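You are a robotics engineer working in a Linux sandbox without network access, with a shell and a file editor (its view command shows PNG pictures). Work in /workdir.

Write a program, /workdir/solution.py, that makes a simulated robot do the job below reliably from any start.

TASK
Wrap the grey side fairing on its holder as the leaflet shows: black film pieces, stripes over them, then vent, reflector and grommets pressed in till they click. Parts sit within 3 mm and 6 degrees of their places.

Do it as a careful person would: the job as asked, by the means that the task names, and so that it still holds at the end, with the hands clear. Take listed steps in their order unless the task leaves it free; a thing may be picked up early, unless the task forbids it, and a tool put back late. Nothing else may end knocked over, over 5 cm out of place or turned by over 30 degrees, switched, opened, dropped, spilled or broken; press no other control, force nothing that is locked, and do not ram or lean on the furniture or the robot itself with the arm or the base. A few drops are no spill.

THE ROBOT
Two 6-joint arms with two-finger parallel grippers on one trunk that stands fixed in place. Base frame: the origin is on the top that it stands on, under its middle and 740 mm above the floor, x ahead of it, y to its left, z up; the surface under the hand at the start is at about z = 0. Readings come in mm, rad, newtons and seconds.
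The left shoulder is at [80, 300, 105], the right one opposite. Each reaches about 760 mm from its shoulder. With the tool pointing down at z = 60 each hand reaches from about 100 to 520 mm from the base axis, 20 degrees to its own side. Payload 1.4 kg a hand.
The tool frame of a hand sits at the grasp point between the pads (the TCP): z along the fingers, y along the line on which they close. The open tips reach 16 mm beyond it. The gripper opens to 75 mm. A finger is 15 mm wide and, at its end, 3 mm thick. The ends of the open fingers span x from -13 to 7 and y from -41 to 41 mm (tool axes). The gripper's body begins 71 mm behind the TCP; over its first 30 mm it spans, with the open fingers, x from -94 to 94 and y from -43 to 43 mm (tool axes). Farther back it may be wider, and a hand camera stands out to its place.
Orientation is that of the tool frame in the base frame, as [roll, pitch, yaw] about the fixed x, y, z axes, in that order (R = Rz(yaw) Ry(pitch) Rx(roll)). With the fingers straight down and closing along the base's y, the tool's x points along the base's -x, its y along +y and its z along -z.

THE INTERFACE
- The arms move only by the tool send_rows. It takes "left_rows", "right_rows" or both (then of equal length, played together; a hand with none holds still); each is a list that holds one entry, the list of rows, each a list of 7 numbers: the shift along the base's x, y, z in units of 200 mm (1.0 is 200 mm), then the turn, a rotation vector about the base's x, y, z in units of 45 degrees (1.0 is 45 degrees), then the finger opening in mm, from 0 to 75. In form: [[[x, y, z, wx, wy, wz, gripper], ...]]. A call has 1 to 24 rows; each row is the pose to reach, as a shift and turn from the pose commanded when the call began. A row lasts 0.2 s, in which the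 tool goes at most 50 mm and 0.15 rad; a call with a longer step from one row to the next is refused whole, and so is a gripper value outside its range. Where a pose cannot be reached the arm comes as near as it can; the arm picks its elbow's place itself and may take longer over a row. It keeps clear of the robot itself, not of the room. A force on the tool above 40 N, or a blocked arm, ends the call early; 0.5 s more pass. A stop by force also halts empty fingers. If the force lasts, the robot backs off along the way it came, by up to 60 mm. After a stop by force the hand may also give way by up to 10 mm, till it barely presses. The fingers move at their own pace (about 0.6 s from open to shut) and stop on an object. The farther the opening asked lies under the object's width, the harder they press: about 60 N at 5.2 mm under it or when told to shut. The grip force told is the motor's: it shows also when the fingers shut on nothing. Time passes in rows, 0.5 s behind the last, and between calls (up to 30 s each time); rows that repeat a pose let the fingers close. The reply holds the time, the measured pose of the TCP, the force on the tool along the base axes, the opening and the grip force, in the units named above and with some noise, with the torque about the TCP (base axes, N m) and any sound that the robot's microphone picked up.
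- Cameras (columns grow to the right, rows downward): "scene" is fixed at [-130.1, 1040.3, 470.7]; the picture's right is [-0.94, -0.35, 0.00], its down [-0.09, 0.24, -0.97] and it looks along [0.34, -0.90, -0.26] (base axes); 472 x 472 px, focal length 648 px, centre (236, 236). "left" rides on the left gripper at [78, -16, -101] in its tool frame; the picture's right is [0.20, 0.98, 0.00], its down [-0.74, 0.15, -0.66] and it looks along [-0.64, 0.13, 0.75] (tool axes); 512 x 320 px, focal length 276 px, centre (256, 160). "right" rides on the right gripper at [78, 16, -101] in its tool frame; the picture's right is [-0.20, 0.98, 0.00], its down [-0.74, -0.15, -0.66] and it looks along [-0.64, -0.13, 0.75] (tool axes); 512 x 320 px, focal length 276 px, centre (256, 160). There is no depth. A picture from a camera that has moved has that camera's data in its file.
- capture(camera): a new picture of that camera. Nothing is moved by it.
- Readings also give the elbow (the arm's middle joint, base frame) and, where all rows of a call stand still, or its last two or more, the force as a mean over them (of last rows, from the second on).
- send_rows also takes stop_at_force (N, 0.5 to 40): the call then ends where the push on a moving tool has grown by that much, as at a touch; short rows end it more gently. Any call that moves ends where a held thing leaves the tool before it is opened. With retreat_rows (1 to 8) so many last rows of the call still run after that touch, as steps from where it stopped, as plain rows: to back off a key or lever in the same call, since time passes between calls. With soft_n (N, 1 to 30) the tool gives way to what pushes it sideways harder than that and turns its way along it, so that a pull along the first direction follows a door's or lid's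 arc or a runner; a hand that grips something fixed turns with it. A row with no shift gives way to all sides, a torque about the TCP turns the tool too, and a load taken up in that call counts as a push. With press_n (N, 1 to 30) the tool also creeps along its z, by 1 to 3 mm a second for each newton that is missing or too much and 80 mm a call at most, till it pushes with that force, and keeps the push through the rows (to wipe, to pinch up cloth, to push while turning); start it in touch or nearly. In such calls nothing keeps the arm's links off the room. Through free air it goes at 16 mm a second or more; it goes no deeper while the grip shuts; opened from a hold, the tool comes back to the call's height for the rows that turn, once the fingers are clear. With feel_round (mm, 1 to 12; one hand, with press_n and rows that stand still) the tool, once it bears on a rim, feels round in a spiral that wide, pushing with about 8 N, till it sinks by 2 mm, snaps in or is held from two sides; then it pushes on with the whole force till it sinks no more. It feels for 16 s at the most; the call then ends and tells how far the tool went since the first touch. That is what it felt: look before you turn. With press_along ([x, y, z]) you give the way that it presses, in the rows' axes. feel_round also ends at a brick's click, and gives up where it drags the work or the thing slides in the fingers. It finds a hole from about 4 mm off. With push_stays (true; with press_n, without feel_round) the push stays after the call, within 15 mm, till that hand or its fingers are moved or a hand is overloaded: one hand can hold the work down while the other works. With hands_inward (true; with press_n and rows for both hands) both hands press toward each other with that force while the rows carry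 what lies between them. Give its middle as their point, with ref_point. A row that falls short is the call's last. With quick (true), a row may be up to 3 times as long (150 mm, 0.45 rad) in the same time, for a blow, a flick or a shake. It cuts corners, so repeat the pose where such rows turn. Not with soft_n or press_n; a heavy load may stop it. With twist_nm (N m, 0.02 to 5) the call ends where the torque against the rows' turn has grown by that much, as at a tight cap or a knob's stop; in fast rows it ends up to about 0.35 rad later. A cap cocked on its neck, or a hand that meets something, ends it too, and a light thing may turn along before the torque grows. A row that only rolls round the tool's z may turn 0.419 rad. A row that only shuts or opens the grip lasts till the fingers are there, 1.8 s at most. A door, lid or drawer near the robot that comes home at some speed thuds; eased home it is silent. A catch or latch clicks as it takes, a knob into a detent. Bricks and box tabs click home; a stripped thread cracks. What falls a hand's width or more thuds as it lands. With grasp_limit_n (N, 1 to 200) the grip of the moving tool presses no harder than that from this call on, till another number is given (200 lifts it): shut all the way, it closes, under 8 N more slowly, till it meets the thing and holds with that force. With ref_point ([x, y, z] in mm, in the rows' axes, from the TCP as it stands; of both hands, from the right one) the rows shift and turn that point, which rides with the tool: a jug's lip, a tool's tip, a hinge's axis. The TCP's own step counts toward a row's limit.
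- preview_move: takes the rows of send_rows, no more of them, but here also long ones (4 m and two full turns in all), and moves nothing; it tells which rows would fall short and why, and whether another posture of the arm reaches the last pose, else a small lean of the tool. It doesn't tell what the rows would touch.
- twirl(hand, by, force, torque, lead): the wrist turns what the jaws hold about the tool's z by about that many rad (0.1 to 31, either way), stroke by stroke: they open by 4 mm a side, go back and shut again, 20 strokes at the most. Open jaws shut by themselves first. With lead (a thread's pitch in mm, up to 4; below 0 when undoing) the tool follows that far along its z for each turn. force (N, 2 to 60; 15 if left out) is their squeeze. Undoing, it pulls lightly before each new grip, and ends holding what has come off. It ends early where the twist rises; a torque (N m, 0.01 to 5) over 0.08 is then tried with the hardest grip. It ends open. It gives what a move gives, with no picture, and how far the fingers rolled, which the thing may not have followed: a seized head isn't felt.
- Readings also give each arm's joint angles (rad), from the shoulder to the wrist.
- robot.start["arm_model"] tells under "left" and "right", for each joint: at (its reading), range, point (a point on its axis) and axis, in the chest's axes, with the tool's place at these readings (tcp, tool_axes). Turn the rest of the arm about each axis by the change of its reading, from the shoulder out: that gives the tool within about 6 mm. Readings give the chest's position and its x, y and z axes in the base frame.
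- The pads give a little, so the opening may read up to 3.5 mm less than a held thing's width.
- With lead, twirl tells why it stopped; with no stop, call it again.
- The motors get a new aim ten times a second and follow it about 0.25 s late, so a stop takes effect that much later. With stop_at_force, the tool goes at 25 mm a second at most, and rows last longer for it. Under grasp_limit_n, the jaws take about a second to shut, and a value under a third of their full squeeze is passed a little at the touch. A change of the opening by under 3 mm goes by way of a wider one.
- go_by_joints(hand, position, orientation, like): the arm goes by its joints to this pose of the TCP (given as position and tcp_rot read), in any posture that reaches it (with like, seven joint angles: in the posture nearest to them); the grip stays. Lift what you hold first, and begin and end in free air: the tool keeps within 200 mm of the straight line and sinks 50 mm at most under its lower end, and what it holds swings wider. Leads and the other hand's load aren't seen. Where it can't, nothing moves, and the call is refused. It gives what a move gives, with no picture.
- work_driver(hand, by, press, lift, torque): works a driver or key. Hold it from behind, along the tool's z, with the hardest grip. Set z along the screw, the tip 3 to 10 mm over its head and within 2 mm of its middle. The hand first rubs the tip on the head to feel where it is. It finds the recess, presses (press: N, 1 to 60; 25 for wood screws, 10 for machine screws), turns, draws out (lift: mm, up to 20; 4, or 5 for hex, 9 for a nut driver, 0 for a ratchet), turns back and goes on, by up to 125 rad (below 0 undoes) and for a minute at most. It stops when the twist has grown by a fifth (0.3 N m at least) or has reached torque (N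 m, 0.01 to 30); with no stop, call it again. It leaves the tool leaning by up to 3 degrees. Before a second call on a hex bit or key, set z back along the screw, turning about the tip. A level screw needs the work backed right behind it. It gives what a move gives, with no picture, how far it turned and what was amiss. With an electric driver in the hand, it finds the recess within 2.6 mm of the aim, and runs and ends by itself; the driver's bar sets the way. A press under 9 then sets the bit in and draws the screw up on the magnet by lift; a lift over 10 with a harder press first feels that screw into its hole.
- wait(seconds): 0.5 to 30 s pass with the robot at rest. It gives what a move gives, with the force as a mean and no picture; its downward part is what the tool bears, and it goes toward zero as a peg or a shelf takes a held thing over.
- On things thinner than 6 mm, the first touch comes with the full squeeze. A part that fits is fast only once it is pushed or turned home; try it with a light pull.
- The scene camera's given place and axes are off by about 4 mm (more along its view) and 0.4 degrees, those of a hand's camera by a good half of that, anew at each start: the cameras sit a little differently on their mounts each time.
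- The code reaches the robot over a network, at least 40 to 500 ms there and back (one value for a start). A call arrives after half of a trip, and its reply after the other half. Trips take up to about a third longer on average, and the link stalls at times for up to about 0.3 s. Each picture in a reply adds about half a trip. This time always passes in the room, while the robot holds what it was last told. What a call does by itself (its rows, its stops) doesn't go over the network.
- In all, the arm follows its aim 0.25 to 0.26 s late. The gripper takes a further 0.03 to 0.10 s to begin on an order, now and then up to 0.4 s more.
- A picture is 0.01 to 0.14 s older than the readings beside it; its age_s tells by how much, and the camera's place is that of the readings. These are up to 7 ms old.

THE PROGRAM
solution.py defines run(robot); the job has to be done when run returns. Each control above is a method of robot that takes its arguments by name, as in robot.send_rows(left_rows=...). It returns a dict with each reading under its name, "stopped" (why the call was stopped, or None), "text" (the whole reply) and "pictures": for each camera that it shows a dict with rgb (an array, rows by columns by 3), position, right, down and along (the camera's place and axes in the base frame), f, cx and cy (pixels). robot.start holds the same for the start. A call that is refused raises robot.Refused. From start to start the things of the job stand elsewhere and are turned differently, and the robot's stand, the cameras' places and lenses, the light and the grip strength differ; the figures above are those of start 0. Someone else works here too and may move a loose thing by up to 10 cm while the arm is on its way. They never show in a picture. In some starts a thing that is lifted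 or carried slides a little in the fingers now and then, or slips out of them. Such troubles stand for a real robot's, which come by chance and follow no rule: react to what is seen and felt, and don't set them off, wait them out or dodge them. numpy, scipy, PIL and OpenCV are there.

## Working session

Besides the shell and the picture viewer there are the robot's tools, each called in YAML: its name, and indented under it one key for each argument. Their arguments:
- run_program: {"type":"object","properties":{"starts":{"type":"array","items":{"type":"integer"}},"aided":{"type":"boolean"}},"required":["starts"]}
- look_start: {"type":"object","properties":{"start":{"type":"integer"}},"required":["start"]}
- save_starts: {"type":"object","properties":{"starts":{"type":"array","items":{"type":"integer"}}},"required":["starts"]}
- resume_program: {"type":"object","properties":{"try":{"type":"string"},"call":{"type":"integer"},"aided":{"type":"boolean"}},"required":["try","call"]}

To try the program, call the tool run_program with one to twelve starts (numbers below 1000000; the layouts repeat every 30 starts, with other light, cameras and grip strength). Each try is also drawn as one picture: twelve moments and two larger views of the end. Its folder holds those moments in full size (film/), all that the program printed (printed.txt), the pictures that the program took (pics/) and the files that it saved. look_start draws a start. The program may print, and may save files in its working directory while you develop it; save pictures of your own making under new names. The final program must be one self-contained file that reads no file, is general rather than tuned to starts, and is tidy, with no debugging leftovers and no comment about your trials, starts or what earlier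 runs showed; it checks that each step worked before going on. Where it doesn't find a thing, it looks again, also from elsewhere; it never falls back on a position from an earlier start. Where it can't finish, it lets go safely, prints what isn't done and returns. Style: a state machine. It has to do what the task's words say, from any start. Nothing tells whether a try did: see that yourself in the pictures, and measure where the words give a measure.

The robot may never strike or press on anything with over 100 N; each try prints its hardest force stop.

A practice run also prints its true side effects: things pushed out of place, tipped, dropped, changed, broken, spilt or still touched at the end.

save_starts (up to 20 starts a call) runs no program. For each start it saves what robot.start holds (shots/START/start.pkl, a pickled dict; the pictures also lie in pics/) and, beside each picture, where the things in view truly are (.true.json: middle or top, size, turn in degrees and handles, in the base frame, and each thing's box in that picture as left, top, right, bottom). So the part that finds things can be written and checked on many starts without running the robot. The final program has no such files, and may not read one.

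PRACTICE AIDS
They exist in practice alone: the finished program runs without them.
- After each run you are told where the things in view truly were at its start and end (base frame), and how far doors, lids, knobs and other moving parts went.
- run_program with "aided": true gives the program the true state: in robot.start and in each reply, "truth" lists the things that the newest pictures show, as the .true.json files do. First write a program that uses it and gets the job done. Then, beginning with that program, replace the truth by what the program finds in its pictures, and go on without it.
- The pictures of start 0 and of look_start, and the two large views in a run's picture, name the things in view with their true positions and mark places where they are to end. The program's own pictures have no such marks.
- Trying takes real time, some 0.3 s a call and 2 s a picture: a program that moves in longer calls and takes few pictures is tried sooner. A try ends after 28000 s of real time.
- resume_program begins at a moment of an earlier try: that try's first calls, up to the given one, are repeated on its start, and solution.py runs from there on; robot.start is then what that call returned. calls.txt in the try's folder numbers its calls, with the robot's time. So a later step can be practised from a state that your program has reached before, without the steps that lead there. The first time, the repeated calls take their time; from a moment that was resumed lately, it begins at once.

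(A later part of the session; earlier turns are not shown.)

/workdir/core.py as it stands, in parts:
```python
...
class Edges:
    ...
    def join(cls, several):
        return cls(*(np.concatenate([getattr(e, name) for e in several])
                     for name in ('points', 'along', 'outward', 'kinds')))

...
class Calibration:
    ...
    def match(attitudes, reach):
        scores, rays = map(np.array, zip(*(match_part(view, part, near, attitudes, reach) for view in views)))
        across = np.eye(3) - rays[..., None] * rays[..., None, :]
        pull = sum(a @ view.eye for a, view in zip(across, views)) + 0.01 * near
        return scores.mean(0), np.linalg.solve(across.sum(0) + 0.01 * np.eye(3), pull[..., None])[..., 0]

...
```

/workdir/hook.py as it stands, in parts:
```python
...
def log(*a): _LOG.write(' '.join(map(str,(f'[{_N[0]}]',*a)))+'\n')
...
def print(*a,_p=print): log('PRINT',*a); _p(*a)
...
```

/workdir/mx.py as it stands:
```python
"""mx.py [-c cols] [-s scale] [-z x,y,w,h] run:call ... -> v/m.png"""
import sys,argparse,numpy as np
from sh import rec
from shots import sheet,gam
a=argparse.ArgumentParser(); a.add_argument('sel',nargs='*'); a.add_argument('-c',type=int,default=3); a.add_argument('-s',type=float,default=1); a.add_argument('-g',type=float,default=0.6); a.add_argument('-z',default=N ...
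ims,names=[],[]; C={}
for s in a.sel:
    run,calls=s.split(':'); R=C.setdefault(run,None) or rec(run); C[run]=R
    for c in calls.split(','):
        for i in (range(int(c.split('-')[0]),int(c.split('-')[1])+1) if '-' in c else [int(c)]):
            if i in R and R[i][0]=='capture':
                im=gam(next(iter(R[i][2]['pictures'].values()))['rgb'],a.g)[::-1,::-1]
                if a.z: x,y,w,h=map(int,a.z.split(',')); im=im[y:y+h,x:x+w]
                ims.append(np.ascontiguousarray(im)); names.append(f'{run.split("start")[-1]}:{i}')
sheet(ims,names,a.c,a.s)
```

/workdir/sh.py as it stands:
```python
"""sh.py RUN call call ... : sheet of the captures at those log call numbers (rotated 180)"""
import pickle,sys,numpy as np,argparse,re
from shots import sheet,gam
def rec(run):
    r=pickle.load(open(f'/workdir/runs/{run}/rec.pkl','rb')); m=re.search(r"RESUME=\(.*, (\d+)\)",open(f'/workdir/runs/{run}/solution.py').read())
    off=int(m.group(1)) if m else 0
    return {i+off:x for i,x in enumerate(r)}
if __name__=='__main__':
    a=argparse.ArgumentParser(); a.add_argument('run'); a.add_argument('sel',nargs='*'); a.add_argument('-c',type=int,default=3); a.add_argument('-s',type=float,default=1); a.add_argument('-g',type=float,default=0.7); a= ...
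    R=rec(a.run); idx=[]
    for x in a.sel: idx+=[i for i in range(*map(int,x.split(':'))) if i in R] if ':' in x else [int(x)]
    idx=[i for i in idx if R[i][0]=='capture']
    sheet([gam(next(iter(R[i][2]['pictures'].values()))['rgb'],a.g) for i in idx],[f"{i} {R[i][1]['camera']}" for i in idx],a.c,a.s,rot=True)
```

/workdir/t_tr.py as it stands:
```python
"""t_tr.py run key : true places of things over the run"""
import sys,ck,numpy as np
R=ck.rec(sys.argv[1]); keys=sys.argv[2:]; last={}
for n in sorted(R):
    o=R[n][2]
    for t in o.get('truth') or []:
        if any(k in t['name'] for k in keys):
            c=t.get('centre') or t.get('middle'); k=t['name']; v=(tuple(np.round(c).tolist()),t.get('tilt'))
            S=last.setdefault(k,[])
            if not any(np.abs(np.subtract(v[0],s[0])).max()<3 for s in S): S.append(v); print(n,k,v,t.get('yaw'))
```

View /workdir/v/m.png

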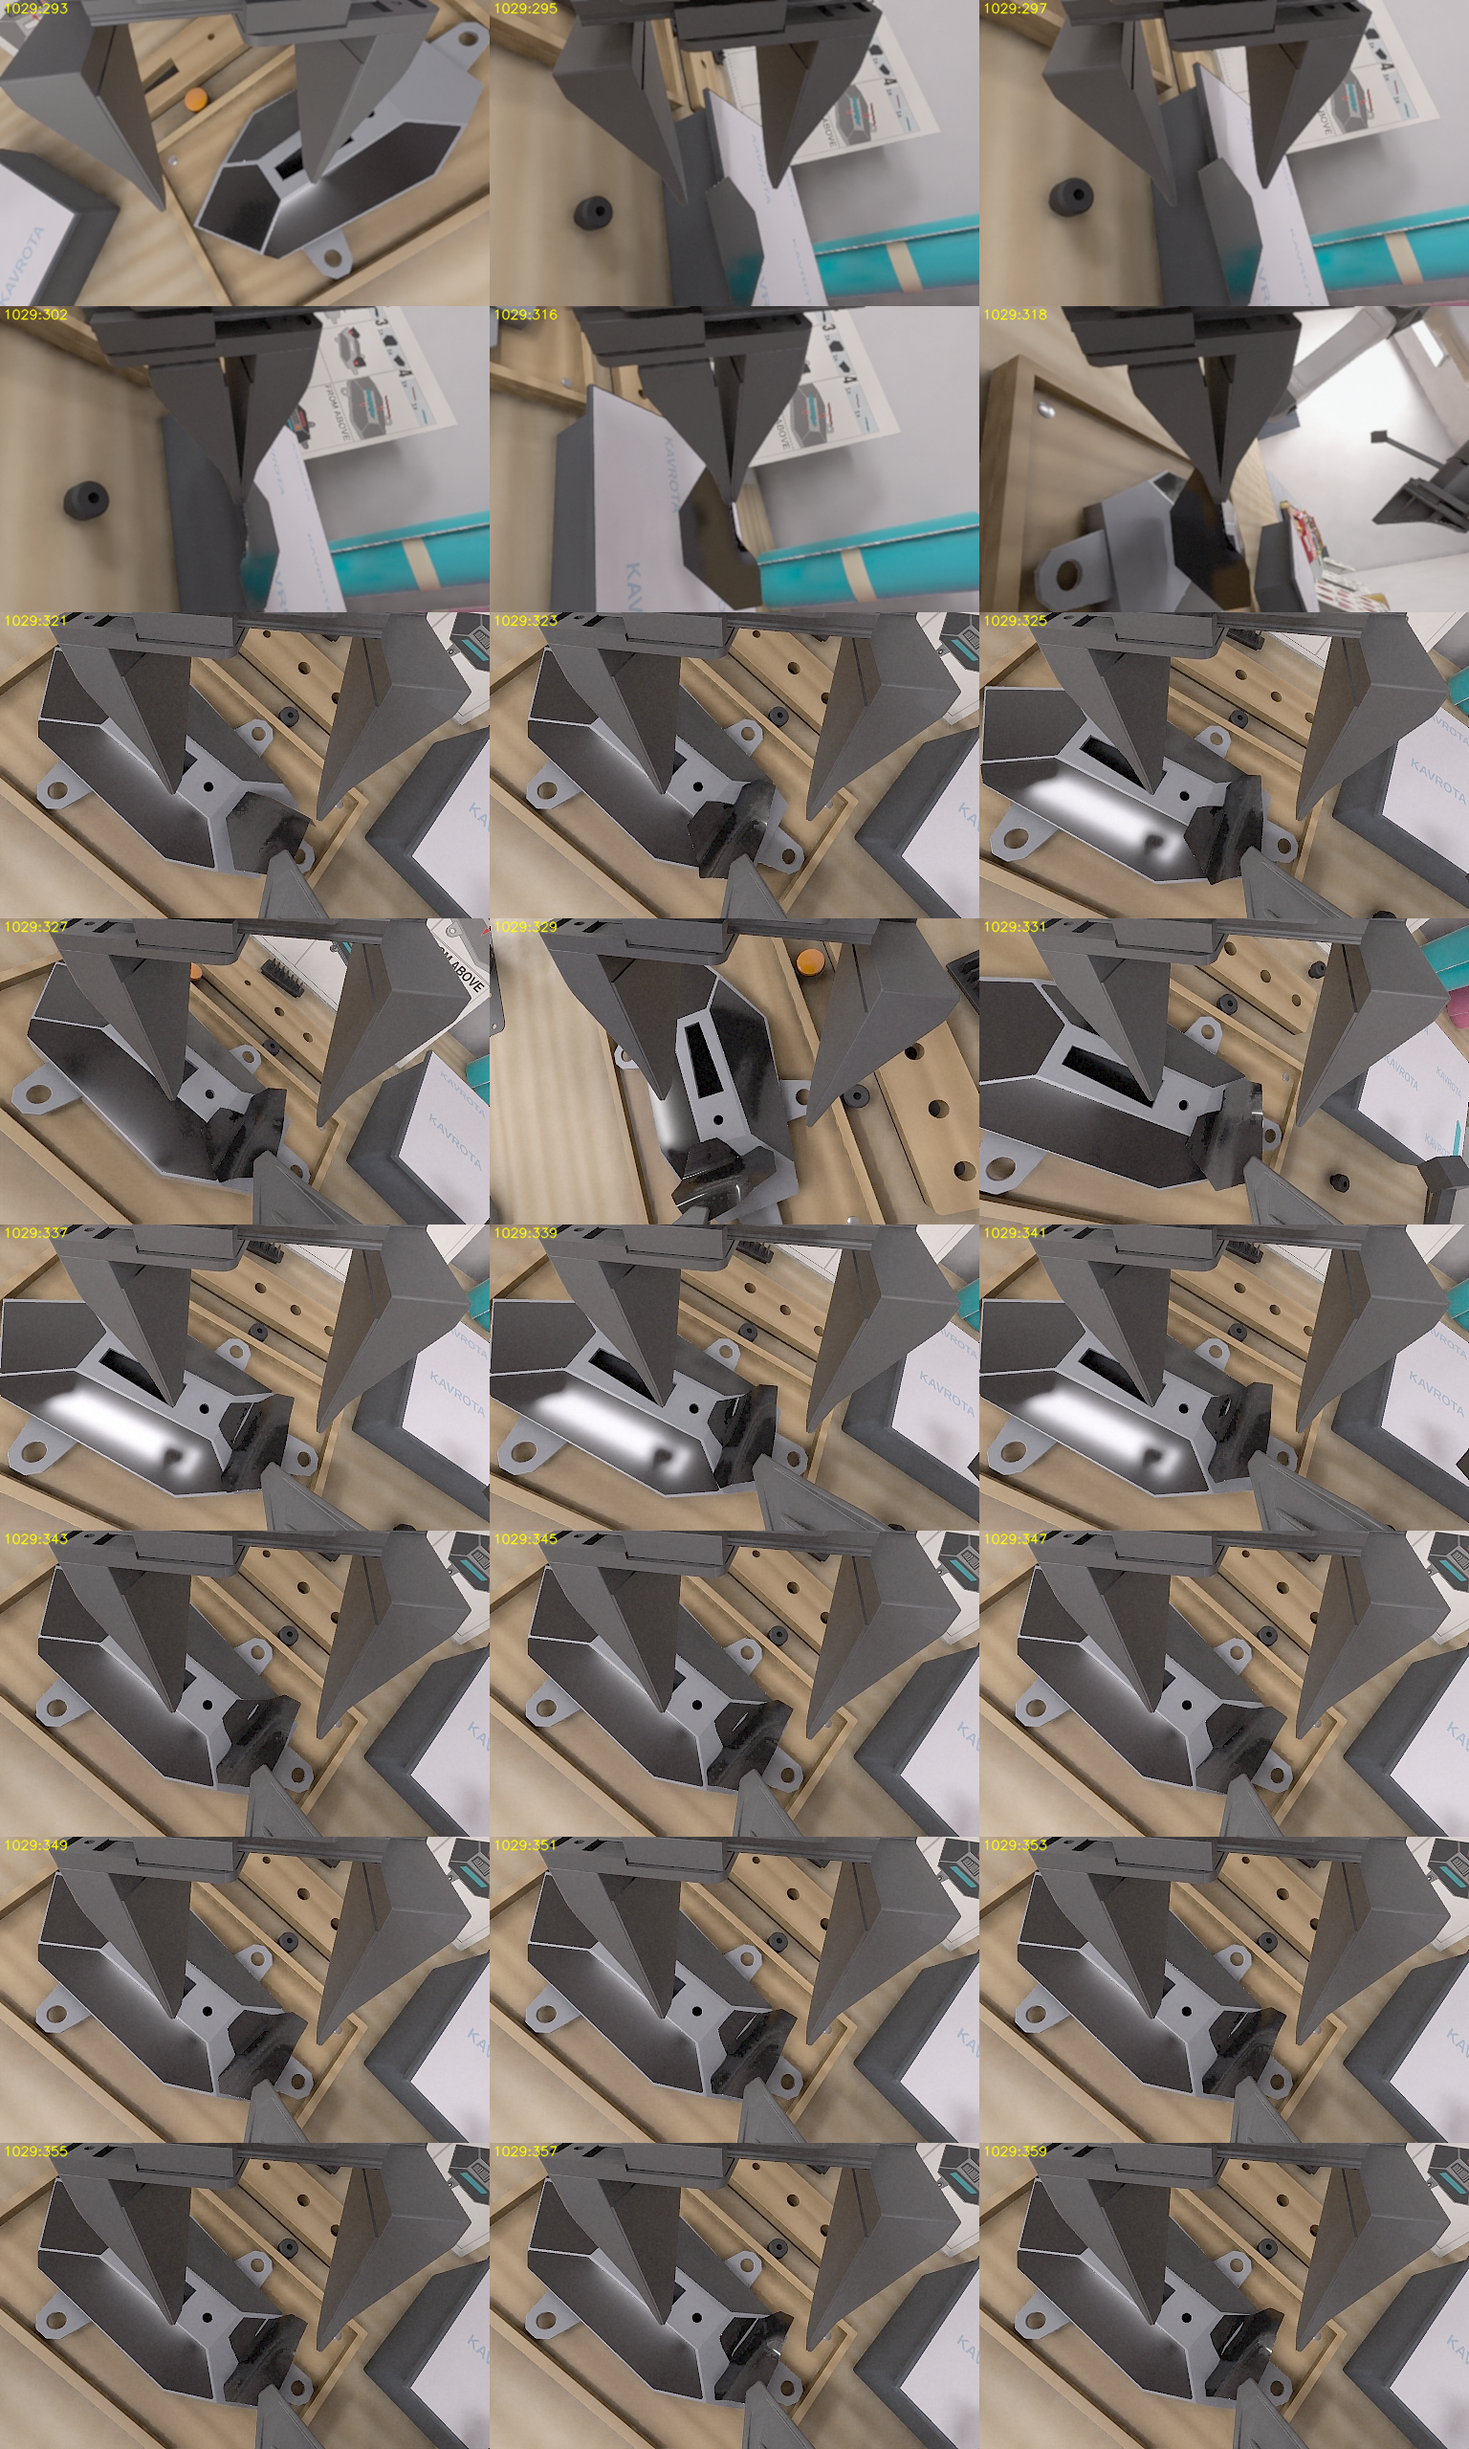

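```bash
cd /workdir && python3 mx.py -c 4 -s 2.2 -z 180,140,170,180 063_start1029:321,323,337,339,345,355,357,359 && cp v/m.png v/m1.png && python3 mx.py -c 3 -s 1 063_start1029:316,318,364,367,386,388 063_start1047:289,291,294,302,309,312 ; python3 t_tr.py 063_start1029 short | tail -30
```

```text
299 short black film piece ((373.0, -221.0, 74.0), 0) 176.0
305 short black film piece ((376.0, -219.0, 82.0), 15) -178.0
306 short black film piece ((378.0, -221.0, 86.0), 13) 177.0
308 short black film piece ((382.0, -219.0, 90.0), 14) 177.0
310 short black film piece ((388.0, -221.0, 94.0), 13) 177.0
311 short black film piece ((393.0, -221.0, 99.0), 13) 177.0
312 short black film piece ((402.0, -222.0, 112.0), 13) 177.0
313 short black film piece ((412.0, -223.0, 141.0), 14) 177.0
314 short black film piece ((405.0, -221.0, 126.0), 50) -179.0
315 short black film piece ((395.0, -222.0, 123.0), 84) -163.0
317 short black film piece ((318.0, -23.0, 64.0), 73) -79.0
319 short black film piece ((318.0, -18.0, 59.0), 47) -88.0
322 short black film piece ((314.0, -5.0, 52.0), 57) -78.0
332 short black film piece ((313.0, -8.0, 68.0), 65) -76.0
333 short black film piece ((316.0, -1.0, 71.0), 40) -91.0
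334 short black film piece ((317.0, -9.0, 69.0), 66) -92.0
335 short black film piece ((318.0, -7.0, 49.0), 54) -92.0
338 short black film piece ((321.0, -4.0, 51.0), 58) -85.0
340 short black film piece ((325.0, -7.0, 49.0), 54) -87.0
346 short black film piece ((324.0, -11.0, 48.0), 49) -94.0
352 short black film piece ((327.0, -13.0, 48.0), 57) -89.0
368 short black film piece ((334.0, -33.0, 48.0), 28) -83.0
369 short black film piece ((351.0, -58.0, 26.0), 10) -40.0
382 short black film piece ((352.0, -61.0, 25.0), 10) -41.0
484 short black film piece ((352.0, -65.0, 25.0), 10) -40.0
568 short black film piece ((352.0, -68.0, 24.0), 10) -41.0
601 short black film piece ((352.0, -69.0, 28.0), 8) -41.0
603 short black film piece ((352.0, -73.0, 26.0), 0) -42.0
620 short black film piece ((351.0, -75.0, 22.0), 7) -37.0
646 short black film piece ((351.0, -104.0, 14.0), 23) -24.0
```

View /workdir/v/m1.png

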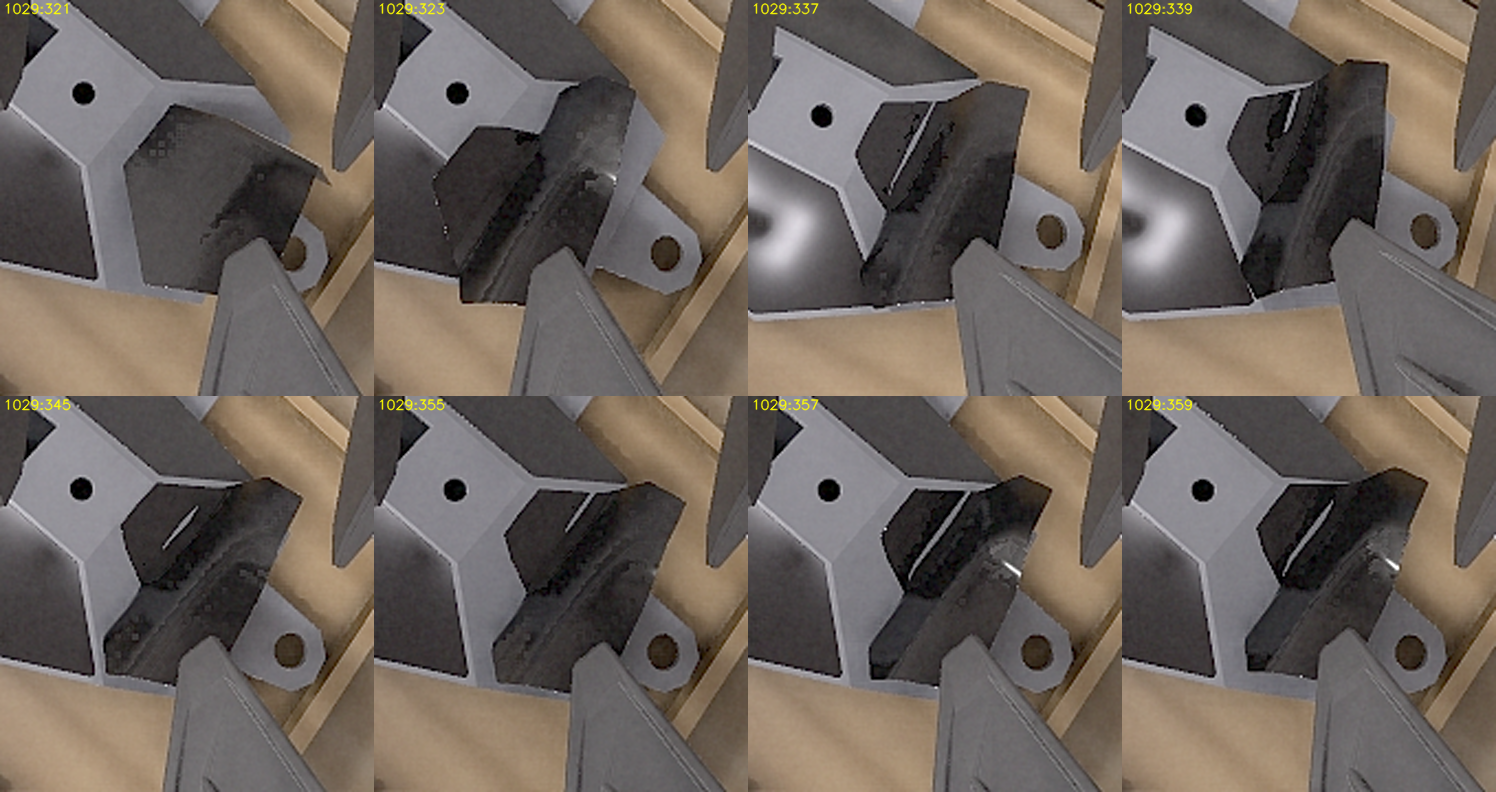

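View /workdir/v/m.png

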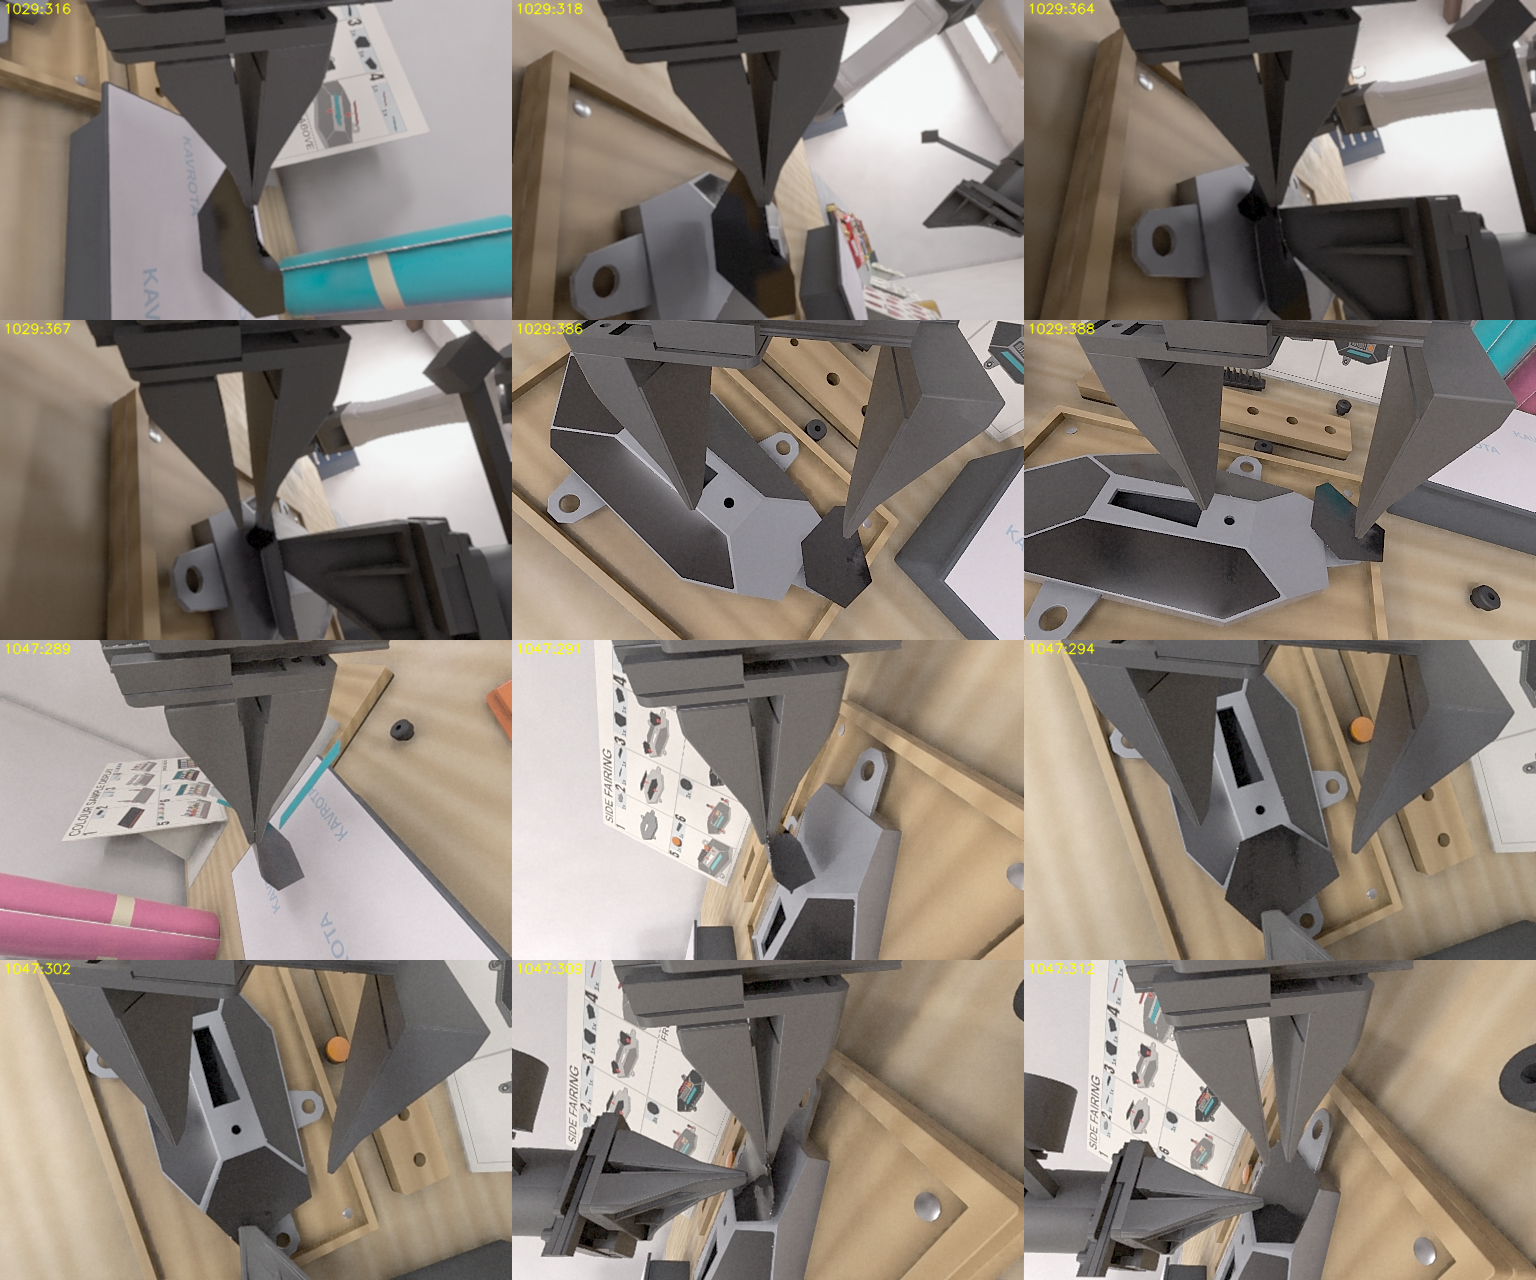

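```bash
cd /workdir && cat t_tr.py; cat > t_str.py <<'E'
import sys,glob,re,numpy as np
from sh import rec
for run in sys.argv[1:]:
  for d in sorted(glob.glob(f'runs/{run}_start*')):
    L=open(d+'/log.txt').read().split('\n'); R=None
    for i,l in enumerate(L):
        m=re.match(r'\[(\d+)\] STATE peel (short|pointed|long|tapered)',l)
        if not m: continue
        a=int(m.group(1)); key=m.group(2); rocks=[]; b=None
        for l2 in L[i+1:]:
            if 'rock_loose' in l2: rocks.append(l2.split()[2][0])
            if 'lags' in l2: lag=l2.split('lags')[1]
            if 'STATE' in l2: b=int(l2[1:l2.index(']')]); break
        if key in('long','tapered'): continue
        first=[x for x in L[i:] if 'meas' in x][:1]
        R=R or rec(d.split('/')[1])
        out=[]
        for c in range(b-5,b+3):
            if c not in R: continue
            tr=R[c][2].get('truth') or []
            for t in tr:
                if key in t['name'] and 'film' in t['name']:
                    out.append('%s%s'%(t.get('tilt',t.get('tilt_deg',0)), 'c' if R[c][0]=='capture' else ''))
        print(d[5:],key,''.join(rocks),lag,' '.join(out),'|',first[0][6:75] if first else '')
E
python3 - <<'E'
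from sh import rec
R=rec('063_start1029'); print([t for t in R[315][2]['truth'] if 'short' in t['name']])
E
ls runs | sed 's/_start.*//' | uniq -c | tail -22
```

```text
"""t_tr.py run key : true places of things over the run"""
import sys,ck,numpy as np
R=ck.rec(sys.argv[1]); keys=sys.argv[2:]; last={}
for n in sorted(R):
    o=R[n][2]
    for t in o.get('truth') or []:
        if any(k in t['name'] for k in keys):
            c=t.get('centre') or t.get('middle'); k=t['name']; v=(tuple(np.round(c).tolist()),t.get('tilt'))
            S=last.setdefault(k,[])
            if not any(np.abs(np.subtract(v[0],s[0])).max()<3 for s in S): S.append(v); print(n,k,v,t.get('yaw'))
[{'name': 'short black film piece', 'centre': [395.0, -222.0, 123.0], 'size': [61.0, 81.0, 0.0], 'yaw': -163.0, 'tilt': 84, 'foot_top_z': [94.0, 152.0]}]
      1 042
      1 043
      1 044
      1 045
     12 046
      1 047
      1 048
      1 049
      1 050
      1 051
     12 052
      1 053
      1 054
     12 055
      1 056
      1 057
      1 058
      1 059
     12 060
     12 061
     12 062
     12 063
```

```bash
cd /workdir && time python3 t_str.py 063 046 052 2>&1 | cut -c1-220
```

```text
063_start1022 pointed   [1, 0, 1, 1, 1, 0, 1, 1, 1] 25 28 32 45 45 44c 38 38c | meas S0.35 r0 tip  -3.7   0.3 tab  -3.8  -0.0  -0.2 hd  0.8 sl 25 off
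063_start1022 short T  [8, 0, 0, 0, 1, 1, 1, 0, 0] 12 12 12 44 40 40c 27 27c | meas S0.35 r0 tip  -1.8   1.4 tab  -2.3   1.2  -1.9 hd -0.7 sl 18 off
063_start1023 pointed   [3, 2, 2, 1, 2, 1, 0, 1, 1] 22 25 30 44 45 44c 38 38c | meas S0.35 r0 tip  -2.0  -5.9 tab  -2.3  -5.2  -0.8 hd -0.7 sl 23 off
063_start1023 short T  [8, 1, 0, 0, 0, 1, 0, 0, 2] 1 0 0 49 62 61c 46 46c | meas S0.35 r0 tip  -3.1   7.1 tab  -3.3   5.4   0.6 hd  1.8 sl 23 off
063_start1027 pointed T  [9, 0, 1, 2, 1, 2, 0, 1, 1] 33 44 45 51 45 45c 34 34c | meas S0.35 r0 tip  -0.5  -1.5 tab  -1.4   1.3  -3.2 hd -2.9 sl 17 off
063_start1027 short T  [9, 1, 1, 1, 0, 1, 1, 1, 1] 9 8 8 49 51 51c 41 41c | meas S0.35 r0 tip  -0.1   3.9 tab   0.2   2.9  -0.2 hd -0.7 sl 20 off
063_start1028 pointed   [1, 0, 0, 0, 1, 1, 0, 1, 2] 27 30 34 45 45 45c 33 33c | meas S0.35 r0 tip  -3.4  -2.3 tab  -4.0  -1.8  -1.4 hd -0.3 sl 21 off
063_start1028 short T  [9, 0, 0, 1, 1, 1, 0, 0, 1] 24 24 24 44 40 40c 26 26c | meas S0.35 r0 tip   0.2   4.1 tab  -1.2   1.6  -2.0 hd  2.1 sl 18 off
063_start1029 pointed   [2, 1, 3, 3, 3, 2, 2, 0, 0] 22 26 28 42 50 50c 38 38c | meas S0.35 r0 tip   0.3  -0.4 tab  -1.4   0.5  -4.4 hd -0.8 sl 16 off
063_start1029 short T  [8, 1, 1, 1, 1, 2, 0, 2, 2] 13 13 14 50 84 84c 73 73c | meas S0.35 r0 tip -11.3  -7.3 tab -10.7  -5.7  -0.1 hd -2.1 sl 23 off
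063_start1033 pointed   [0, 1, 0, 0, 1, 2, 1, 1, 3] 24 27 32 45 45 45c 38 38c | meas S0.35 r0 tip  -3.4  -1.7 tab  -3.4  -1.2  -0.2 hd -0.2 sl 26 off
063_start1033 short T  [7, 1, 1, 1, 1, 1, 2, 1, 1] 16 17 15 46 53 53c 46 46c | meas S0.35 r0 tip  -3.6   2.2 tab  -4.8   0.4  -1.4 hd  1.7 sl 23 off
063_start1041 pointed   [1, 2, 1, 1, 1, 1, 2, 2, 2] 26 29 34 45 45 45c 34 34 | meas S0.35 r0 tip  -3.1   2.5 tab  -4.2   2.7  -2.9 hd -0.2 sl 17 off
063_start1041 short T  [10, 1, 1, 0, 2, 1, 1, 0, 2] 34 34 34 48 43 43c 28 28c | meas S0.35 r0 tip  -1.9   3.9 tab  -3.4   1.0  -1.4 hd  3.4 sl 20 off
063_start1043 pointed   [2, 1, 2, 1, 1, 1, 1, 1, 2] 26 28 33 46 49 50c 38 38c | meas S0.35 r0 tip  -3.3   0.2 tab  -3.6   0.0  -0.8 hd  0.1 sl 24 off
063_start1043 short T  [11, 1, 0, 0, 0, 0, 1, 2, 2] 18 19 18 44 56 55c 40 40c | meas S0.35 r0 tip  -4.9   1.1 tab  -4.5  -1.0   0.5 hd  0.2 sl 22 off
063_start1045 pointed   [1, 0, 0, 1, 0, 2, 0, 2, 2] 27 30 34 47 44 44c 35 35 | meas S0.35 r0 tip  -1.1  -1.7 tab  -2.0  -2.5  -2.0 hd  0.9 sl 20 off
063_start1045 short T  [8, 1, 1, 1, 1, 1, 0, 0, 2] 34 37 37 36 37 37c 29 29c | meas S0.35 r0 tip   7.0  -1.8 tab   6.7  -3.1  -0.2 hd  0.8 sl 22 off
063_start1046 pointed   [0, 0, 1, 1, 1, 1, 0, 0, 1] 26 29 32 45 45 45c 34 34c | meas S0.35 r0 tip  -2.8   0.0 tab  -3.3   1.3  -1.7 hd -1.2 sl 21 off
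063_start1046 short T  [8, 1, 1, 1, 0, 2, 1, 1, 1] 1 1 2 50 45 45c 36 36c | meas S0.35 r0 tip  -0.7   3.6 tab  -2.1   0.9  -1.6 hd  2.4 sl 21 off
063_start1047 pointed   [0, 0, 1, 1, 1, 0, 1, 0, 0] 24 28 31 44 44 44c 33 33c | meas S0.35 r0 tip  -2.5   1.5 tab  -2.9   1.3  -0.8 hd  0.6 sl 23 off
063_start1047 short T  [11, 0, 0, 0, 1, 1, 1, 1, 1] 9 9 9 52 81 81c 64 64c | meas S0.35 r0 tip  -1.4   4.9 tab  -2.5   2.6  -0.7 hd  2.9 sl 22 off
063_start1049 pointed   [2, 1, 1, 0, 1, 1, 0, 1, 1] 25 28 34 45 45 45c 34 34c | meas S0.35 r0 tip  -4.1   0.7 tab  -4.7   0.7  -1.4 hd -0.0 sl 21 off
063_start1049 short T  [11, 0, 0, 0, 0, 1, 0, 0, 2] 20 21 20 47 81 81c 72 72c | measure FAILED
046_start0 short T  [9, 0, 1, 1, 1, 1]  | measure FAILED
046_start20 short T  [9, 0, 1, 2, 2, 1]  | meas S0.35 r0 tip  -2.0  -1.4 tab  -1.4  -0.6   0.0 hd -1.8 sl 26 off
046_start30 pointed   [0, 1, 0, 1, 0, 0]  | meas S0.35 r0 tip  -0.8   1.0 tab  -2.3   0.4  -4.0 hd  0.4 sl 16 off
046_start35 pointed   [1, 0, 1, 2, 3, 1]  | meas S0.35 r0 tip   2.6   0.7 tab   1.0  -0.6  -3.6 hd  1.2 sl 17 off
046_start40 pointed   [1, 1, 1, 2, 1, 2]  | meas S0.35 r0 tip  -0.6   7.1 tab  -1.4  -2.4  -0.9 hd  9.5 sl 24 off
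046_start55 pointed   [0, 1, 1, 0, 1, 1]  | meas S0.35 r0 tip  -1.8 -10.5 tab  -0.1  -1.1  -0.8 hd -10.6 sl 22 of
046_start6 short T  [7, 3, 1, 0, 1, 0]  | meas S0.35 r0 tip  -0.1  -3.4 tab   0.5  -1.9  -0.8 hd -3.1 sl 23 off
046_start61 pointed   [4, 2, 2, 2, 2, 1]  | eas S0.35 r0 tip  -0.8   6.9 tab  -2.0   0.4  -1.7 hd  6.9 sl 22 off 
046_start61 short TT  [11, 6, 3, 2, 1, 1]  | meas S0.35 r0 tip  -1.1  -1.5 tab  -0.6  -0.6  -0.1 hd -1.9 sl 24 off
046_start67 pointed   [0, 0, 0, 1, 1, 3]  | eas S0.35 r0 tip  -2.8  -1.4 tab  -3.4  -1.5  -1.3 hd  0.5 sl 21 off 
046_start67 short T  [9, 1, 0, 1, 1, 1]  | meas S0.35 r0 tip  -1.4   0.9 tab  -0.7   1.8  -0.2 hd -2.5 sl 20 off
046_start86 pointed   [1, 1, 0, 3, 1, 1]  | eas S0.35 r0 tip  -0.3  -1.3 tab  -1.2  -4.3  -1.5 hd  2.9 sl 21 off 
046_start86 short T  [7, 2, 1, 1, 0, 0]  | meas S0.35 r0 tip   0.5   0.0 tab  -0.0   0.2  -1.7 hd -1.0 sl 21 off
052_start0 short T  [9, 2, 2, 1, 1, 1]  | meas S0.35 r0 tip   0.1   0.5 tab  -1.2  -0.1  -1.3 hd  1.8 sl 23 off
052_start20 short T  [9, 0, 1, 0, 0, 0]  | meas S0.35 r0 tip   0.1   0.7 tab   0.1   1.6  -0.3 hd -0.5 sl 25 off
052_start40 pointed   [1, 1, 0, 1, 0, 1]  | meas S0.35 r0 tip  -1.0  -1.4 tab  -2.0  -2.0  -2.3 hd  0.5 sl 19 off
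052_start6 short T  [8, 1, 1, 0, 0, 2]  | meas S0.35 r0 tip  -4.2  -2.7 tab  -2.3  -2.8   1.6 hd -2.0 sl 25 off
052_start61 pointed   [2, 0, 1, 1, 1, 2]  | eas S0.35 r0 tip   0.3   0.8 tab  -0.9  -1.8  -2.1 hd  3.3 sl 21 off 
052_start61 short T  [9, 3, 2, 5, 3, 5]  | meas S0.35 r0 tip  -4.9  -2.8 tab  -3.5  -1.4  -0.2 hd -4.6 sl 22 off
052_start67 pointed   [0, 1, 1, 1, 2, 2]  | eas S0.35 r0 tip  -1.0   1.1 tab  -2.5  -2.9  -2.5 hd  4.2 sl 20 off 
052_start67 short T  [9, 1, 1, 1, 1, 1]  | meas S0.35 r0 tip  -1.0  -1.2 tab  -1.0  -0.2  -1.4 hd -2.1 sl 20 off
052_start73 pointed   [1, 1, 3, 1, 2, 0]  | eas S0.35 r0 tip  -1.4  -1.4 tab  -1.9  -1.6  -0.9 hd  0.6 sl 24 off 
052_start73 short T  [5, 19, 2, 1, 1, 1]  | meas S0.35 r0 tip   0.2  -0.4 tab   0.4   0.2  -0.2 hd -1.4 sl 26 off
052_start74 pointed   [1, 1, 0, 1, 0, 1]  | eas S0.35 r0 tip  -2.7   5.4 tab  -2.6   0.9   1.0 hd  4.6 sl 29 off 
052_start74 short T  [6, 0, 1, 1, 1, 1]  | meas S0.35 r0 tip  -4.5  -3.5 tab  -3.2  -2.7   0.0 hd -4.0 sl 23 off
052_start9 short T  [9, 3, 1, 1, 1, 2]  | meas S0.35 r0 tip  -2.9   1.8 tab  -2.7   2.1  -0.2 hd -0.8 sl 22 off
real	0m3.789s
user	0m1.720s
sys	0m1.582s
```

```bash
cd /workdir; cat src/d_things.py
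```

```text
# ---------------------------------------------------------------------- shapes of the things

TOLERANCE, TURN_TOLERANCE = 3, deg(6)

# The fairing's frame: x from nose to tail, y away from the robot, z up from the bench.
TOP = np.array([(-58.6, -13.9, 42), (43.2, -13.9, 42), (43.2, 19.8, 42), (-58.6, 19.8, 42)])
RIM = np.array([(-136.2, 9.4, 25.0), (-95.9, -38.0, 33.8), (-86.4, -49.3, 30.0), (39.6, -57.1, 27.3),
                (74.8, -39.0, 33.5), (105.5, -23.2, 25.2), (95.2, 42.8, 28.0), (77.1, 45.2, 32.9),
                (-40.5, 61.1, 27.2), (-85.9, 36.5, 36.0)])
FOOT = RIM[[0, 2, 3, 5, 6, 8]] * (1, 1, 0) + (0, 0, 13)
FACETS = {'near': np.vstack([TOP[0], RIM[1:5], TOP[1]]), 'tail': np.vstack([TOP[1], RIM[4:8], TOP[2]]),
          'far': np.vstack([TOP[2], RIM[7:], TOP[3]]), 'nose': np.vstack([TOP[3], RIM[9], RIM[:2], TOP[0]])}
SLOT = np.array([(-50.4, -3.2, 42), (7.5, -7.2, 42), (7.5, 12.7, 42), (-50.4, 8.7, 42)])
REFLECTOR_HOLE = vec(27.35, 2.77, 42)
LUG_HOLES = np.array([(29.4, 68.3, 24.1), (122.05, 10.5, 24.1), (-52.4, -68.0, 24.1)])
TRAY = np.array([(-1, -1, 0), (1, -1, 0), (1, 1, 0), (-1, 1, 0)]) * (148, 94, 0) + (0, 0, 20)


def plane_through(polygon):
    normal = unit(np.cross(polygon, np.roll(polygon, -1, 0)).sum(0))
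    return np.r_[normal, normal @ polygon.mean(0)]


def wall(a, b):
    normal = unit(np.cross(b - a, Z))
    return np.r_[normal, normal @ a]


def inset(polygon, margin):
    walls = np.array([wall(a, b) for a, b in sides(polygon)])
    return np.array([np.r_[np.linalg.solve([u[:2], v[:2]], [u[3] - margin, v[3] - margin]), 0]
                     for u, v in zip(np.roll(walls, 1, 0), walls)])


FAIRING = Solid([plane_through(face) for face in (TOP, *FACETS.values())] + [wall(a, b) for a, b in sides(FOOT)])


# A film that juts out this far begins to hang down.
BENDING_LENGTH = 48
# A film whose far end rests at this slope still slides; once it lies flat its glue clings.
RESTING_SLOPE = deg(11)


class Film:
    """A film piece. Its frame lies in its middle, with x pointing away from the tab.

    target is its place on the fairing and on_liner its place on its hand's liner block. It bends
    like a chain of plates. The fingertips reach to x = held on the first plate, hinge before its end.
    A shape of the film is its shift (x, y) and heading from the target, its sideways lean, and
    the slopes of its plates.
    """

    def __init__(self, name, hand, facet, lane, kind=DARK_GREY, stripe=None):
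        self.name, self.hand, self.facet, self.kind = name, hand, facet, kind
        plane = plane_through(FACETS[facet])
        self.target = frame(FACETS[facet].mean(0), SIDE[hand] * X, plane[:3])
        if stripe is None:
            outline = inset(apply(inv(self.target), FACETS[facet]) * (1, 1, 0), 1.5)
            middle = (outline.min(0) + outline.max(0)) / 2
            self.outline, self.target = outline - middle, self.target @ shift(middle)
        else:
            x, y, length, slant = stripe
            self.target[:3, 3] = x, y, (plane[3] - plane[:2] @ (x, y)) / plane[2]
            self.outline = np.array([(u * (length - abs(slant)) / 2 + v * slant / 2, 6 * v, 0)
                                     for u, v in ((-1, -1), (1, -1), (1, 1), (-1, 1))])
        self.length = np.ptp(self.outline[:, 0])
        self.on_liner = shift([self.length / 2 - 108, lane, 70.5])
        self.broad = np.ptp(self.outline[:, 1]) > 55
        self.joints = np.linspace(-0.5, 0.5, round(self.length / 23.5) + 1) * self.length
        self.held = min(self.joints[1] - 9.5, self.joints[0] + 14)
        self.hinge, self.free = self.joints[1] - self.held, self.length / 2 - self.held
        low, high = self.span(self.held - 4)
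        leeway = max((high - low) / 2 - 12, 0)
        foremost = self.outline[self.outline[:, 0].argmin(), 1]
        self.hold = vec(self.held, np.clip(foremost, (low + high) / 2 - leeway, (low + high) / 2 + leeway), 0)

    def span(self, x):
        """From where to where in y the film reaches at x."""
        ys = [a[1] + (b[1] - a[1]) * (x - a[0]) / (b[0] - a[0]) for a, b in sides(self.outline)
              if (a[0] <= x) != (b[0] <= x)]
        return min(ys), max(ys)

    def line(self, slopes):
        """How far the end of each plate is ahead of and below the hold."""
        lengths = np.diff(np.r_[self.held, self.joints[1:]])
        return np.cumsum(np.c_[np.cos(slopes), np.sin(slopes)] * lengths[:, None], 0)

    @functools.lru_cache(None)
    def droop(self, pitch, height=np.inf):
        """The plates' slopes when the tab is held at this pitch and height over a surface."""
        link = self.joints[1] - self.joints[0]
        widths, hinges = (vec(*(np.ptp(self.span(x)) for x in self.joints[1:-1] + off)) for off in (link / 2, 0.01))

        def slopes(bends):
            return pitch + np.r_[0, np.cumsum(bends)]

        def energy(bends):
            down = self.line(slopes(bends))[:, 1]
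            return ((BENDING_LENGTH / link) ** 3 * hinges @ bends ** 2 - widths @ (down[1:] + down[:-1]) / link
                    + 10 * (np.maximum(down - height, 0) ** 2).sum())

        return slopes(minimize(energy, np.r_[-pitch, np.zeros(len(hinges) - 1)]).x)

    @functools.lru_cache(None)
    def heights(self, pitch):
        """How high over a surface the tab is when the film lies flat, rests on its far end, and hangs free."""
        heights = np.linspace(0.2, 1, 17) * self.line(self.droop(pitch))[-1, 1]
        lying = 4 + 10 * np.sin(pitch)
        resting = np.interp(RESTING_SLOPE, [self.droop(pitch, height)[-1] for height in heights], heights)
        return lying, max(resting, lying + 3), heights[-1]

    def bent(self, shape, points):
        """Where points of the film are, in the target's frame, when it has that shape."""
        x, y, heading, lean, *slopes = shape
        back, up = (np.interp(points[..., 0], self.joints,
                              np.r_[np.cumsum((np.diff(self.joints) * part(slopes))[::-1])[::-1], 0])
                    for part in (np.cos, np.sin))
        points = np.stack([np.maximum(points[..., 0], self.length / 2) - back, points[..., 1] + lean * up, up], -1)
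        return apply(shift([x, y, 0]) @ turn(Z, heading), points)

    def plates(self):
        """Points on the outline of each plate."""
        return np.array([[(x, y, 0) for x in np.linspace(a + 0.1, b - 0.1, 4) for y in self.span(x)]
                         for a, b in zip(self.joints, self.joints[1:])])

    def spots(self, spacing, margin):
        """Points all over the film, row after row from the tab on."""
        ends = vec(margin - self.length / 2), vec(self.length / 2 - margin)
        points = []
        for k, x in enumerate(ends[0] + np.r_[0, spaced(*ends, spacing)] * (ends[1] - ends[0])):
            low, high = self.span(x)
            half = max((high - low) / 2 - margin, 0)
            ys = (low + high) / 2 + (np.linspace(-half, half, 1 + int(np.ceil(2 * half / spacing))) if half > 3 else 0)
            points += [(x, y, 0) for y in np.atleast_1d(ys)[::(-1) ** k]]
        return np.array(points)


FILMS = [Film('long film', 'right', 'near', 74.2),
         Film('tapered film', 'left', 'far', -74.2),
         Film('pointed film', 'left', 'nose', 8.2),
         Film('short film', 'right', 'tail', -5.9),
         Film('red stripe', 'left', 'far', 84.5, RED, (-5.1, 33.0, 80, -10)),
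         Film('teal stripe', 'right', 'near', -84.4, TEAL, (-10.6, -27.15, 102, 10))]

# A liner block's frame: x from the edge with the tabs to the back, z up from the bench.
LINER = np.array([(-1, -1, 0), (1, -1, 0), (1, 1, 0), (-1, 1, 0)]) * (82.3, 102.5, 0) + (0, 0, 70)


def lathe(*rings):
    """The corners of a round convex body with these (radius, z) rings."""
    circle = apply(turn(Z, np.arange(20) * np.pi / 10), X)
    return np.vstack([radius * circle + z * Z for radius, z in rings])


def slab(*corner_pairs):
    """The corners of a convex body: each (x, y, z) and its mirror image in y."""
    return np.vstack([corner_pairs, np.multiply(corner_pairs, (1, -1, 1))])


class Part:
    """A kind of press-in part. Its frame lies under its head, with the peg along -z.

    The pads hold it at the height grip_at. rests lists the tilts in which it stays on the bench, each with
    the greatest tilt from which it settles there. The fairing bears so many newtons on it without tipping.
    """

    def __init__(self, name, pieces, places, grip_at, rests, bears, lens=False, bore=0):
        self.name, self.pieces, self.places, self.lens, self.bore = name, pieces, places, lens, bore
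        self.grip_at, self.rests, self.bears = grip_at, deg([*rests, (180, 360)]), bears
        points = np.vstack(pieces)
        self.low, self.high = points.min(0), points.max(0)
        self.middle, self.radius = (self.low + self.high) / 2, norm(self.high - self.low) / 2
        self.points, self.depth = points, -self.low[2]
        self.round = self.high[0] < 1.2 * self.high[1]
        if self.round:
            tilts = [(heading, tilt, 0) for tilt in range(0, 181, 18)
                     for heading in 360 * spaced([0], [360 * np.sin(deg(tilt))], 18)]
        else:
            tilts = itertools.product(range(0, 360, 10), [0], range(0, 360, 30))
        self.attitudes = np.array([turn(Z, a) @ turn(Y, b) @ turn(X, c) for a, b, c in deg(list(tilts))])

    def width(self, grasp):
        """How wide the part is between fingers that hold it so."""
        return np.ptp(self.points @ grasp[..., :3, 1, None], axis=-2)[..., 0] - (0 if self.round else 5)

    def edges(self, view, pose):
        edges = Edges.outline(self.pieces, [DARK] * len(self.pieces), view, pose)
        sight = unit(apply(inv(pose), view.eye))[2]
        if self.lens and sight > 0:
            return Edges.join([edges[edges.points[:, 2] < 6.3], Edges.outline(self.pieces[-1:], [ORANGE], view, pose)])
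        if self.bore and abs(sight) > 0.5:
            return Edges.join([edges, Edges.circle((self.high if sight > 0 else self.low) * Z, self.bore, DARK, 10)])
        return edges


LOUVRES = [slab((x - 3, w, 2.1), (x + 3, w, 2.1), (x + 1.4, w, 11.9), (x + 2.1, w, 11.9))
           for x, w in np.linspace((-24.2, 5.6), (23.8, 9.2), 7)]
VENT = Part('vent', [*LOUVRES, slab((-32.4, 9.6, 0), (-32.4, 9.6, 2.1), (32.4, 13.9, 0), (32.4, 13.9, 2.1)),
                     slab((-28, 5.3, 0), (-28, 5.3, -7), (28, 9.3, 0), (28, 9.3, -7))],
            {'vent': SLOT.mean(0)}, grip_at=9.5, rests=[(0, 35), (59, 75), (114, 135)], bears=20)
REFLECTOR = Part('reflector', [lathe((11.9, 0), (11.9, 6.3)), lathe((3, 0), (3, -9)),
                               lathe((11.1, 6.4), (11.1, 9), (9, 11))],
                 {'reflector': REFLECTOR_HOLE}, grip_at=3.8, rests=[(0, 6), (45, 60), (90, 106)], bears=20, lens=True)
GROMMET = Part('grommet', [lathe((9.3, 0), (9.3, 8.4), (8, 9.6)), lathe((5.5, 0), (5.5, -6.2), (4.3, -7.4))],
               {f'grommet {k + 1}': hole for k, hole in enumerate(LUG_HOLES)},
               grip_at=5, rests=[(0, 14), (63, 66), (90, 110)], bears=11, bore=2.5)
PARTS = [VENT, REFLECTOR, GROMMET]
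```

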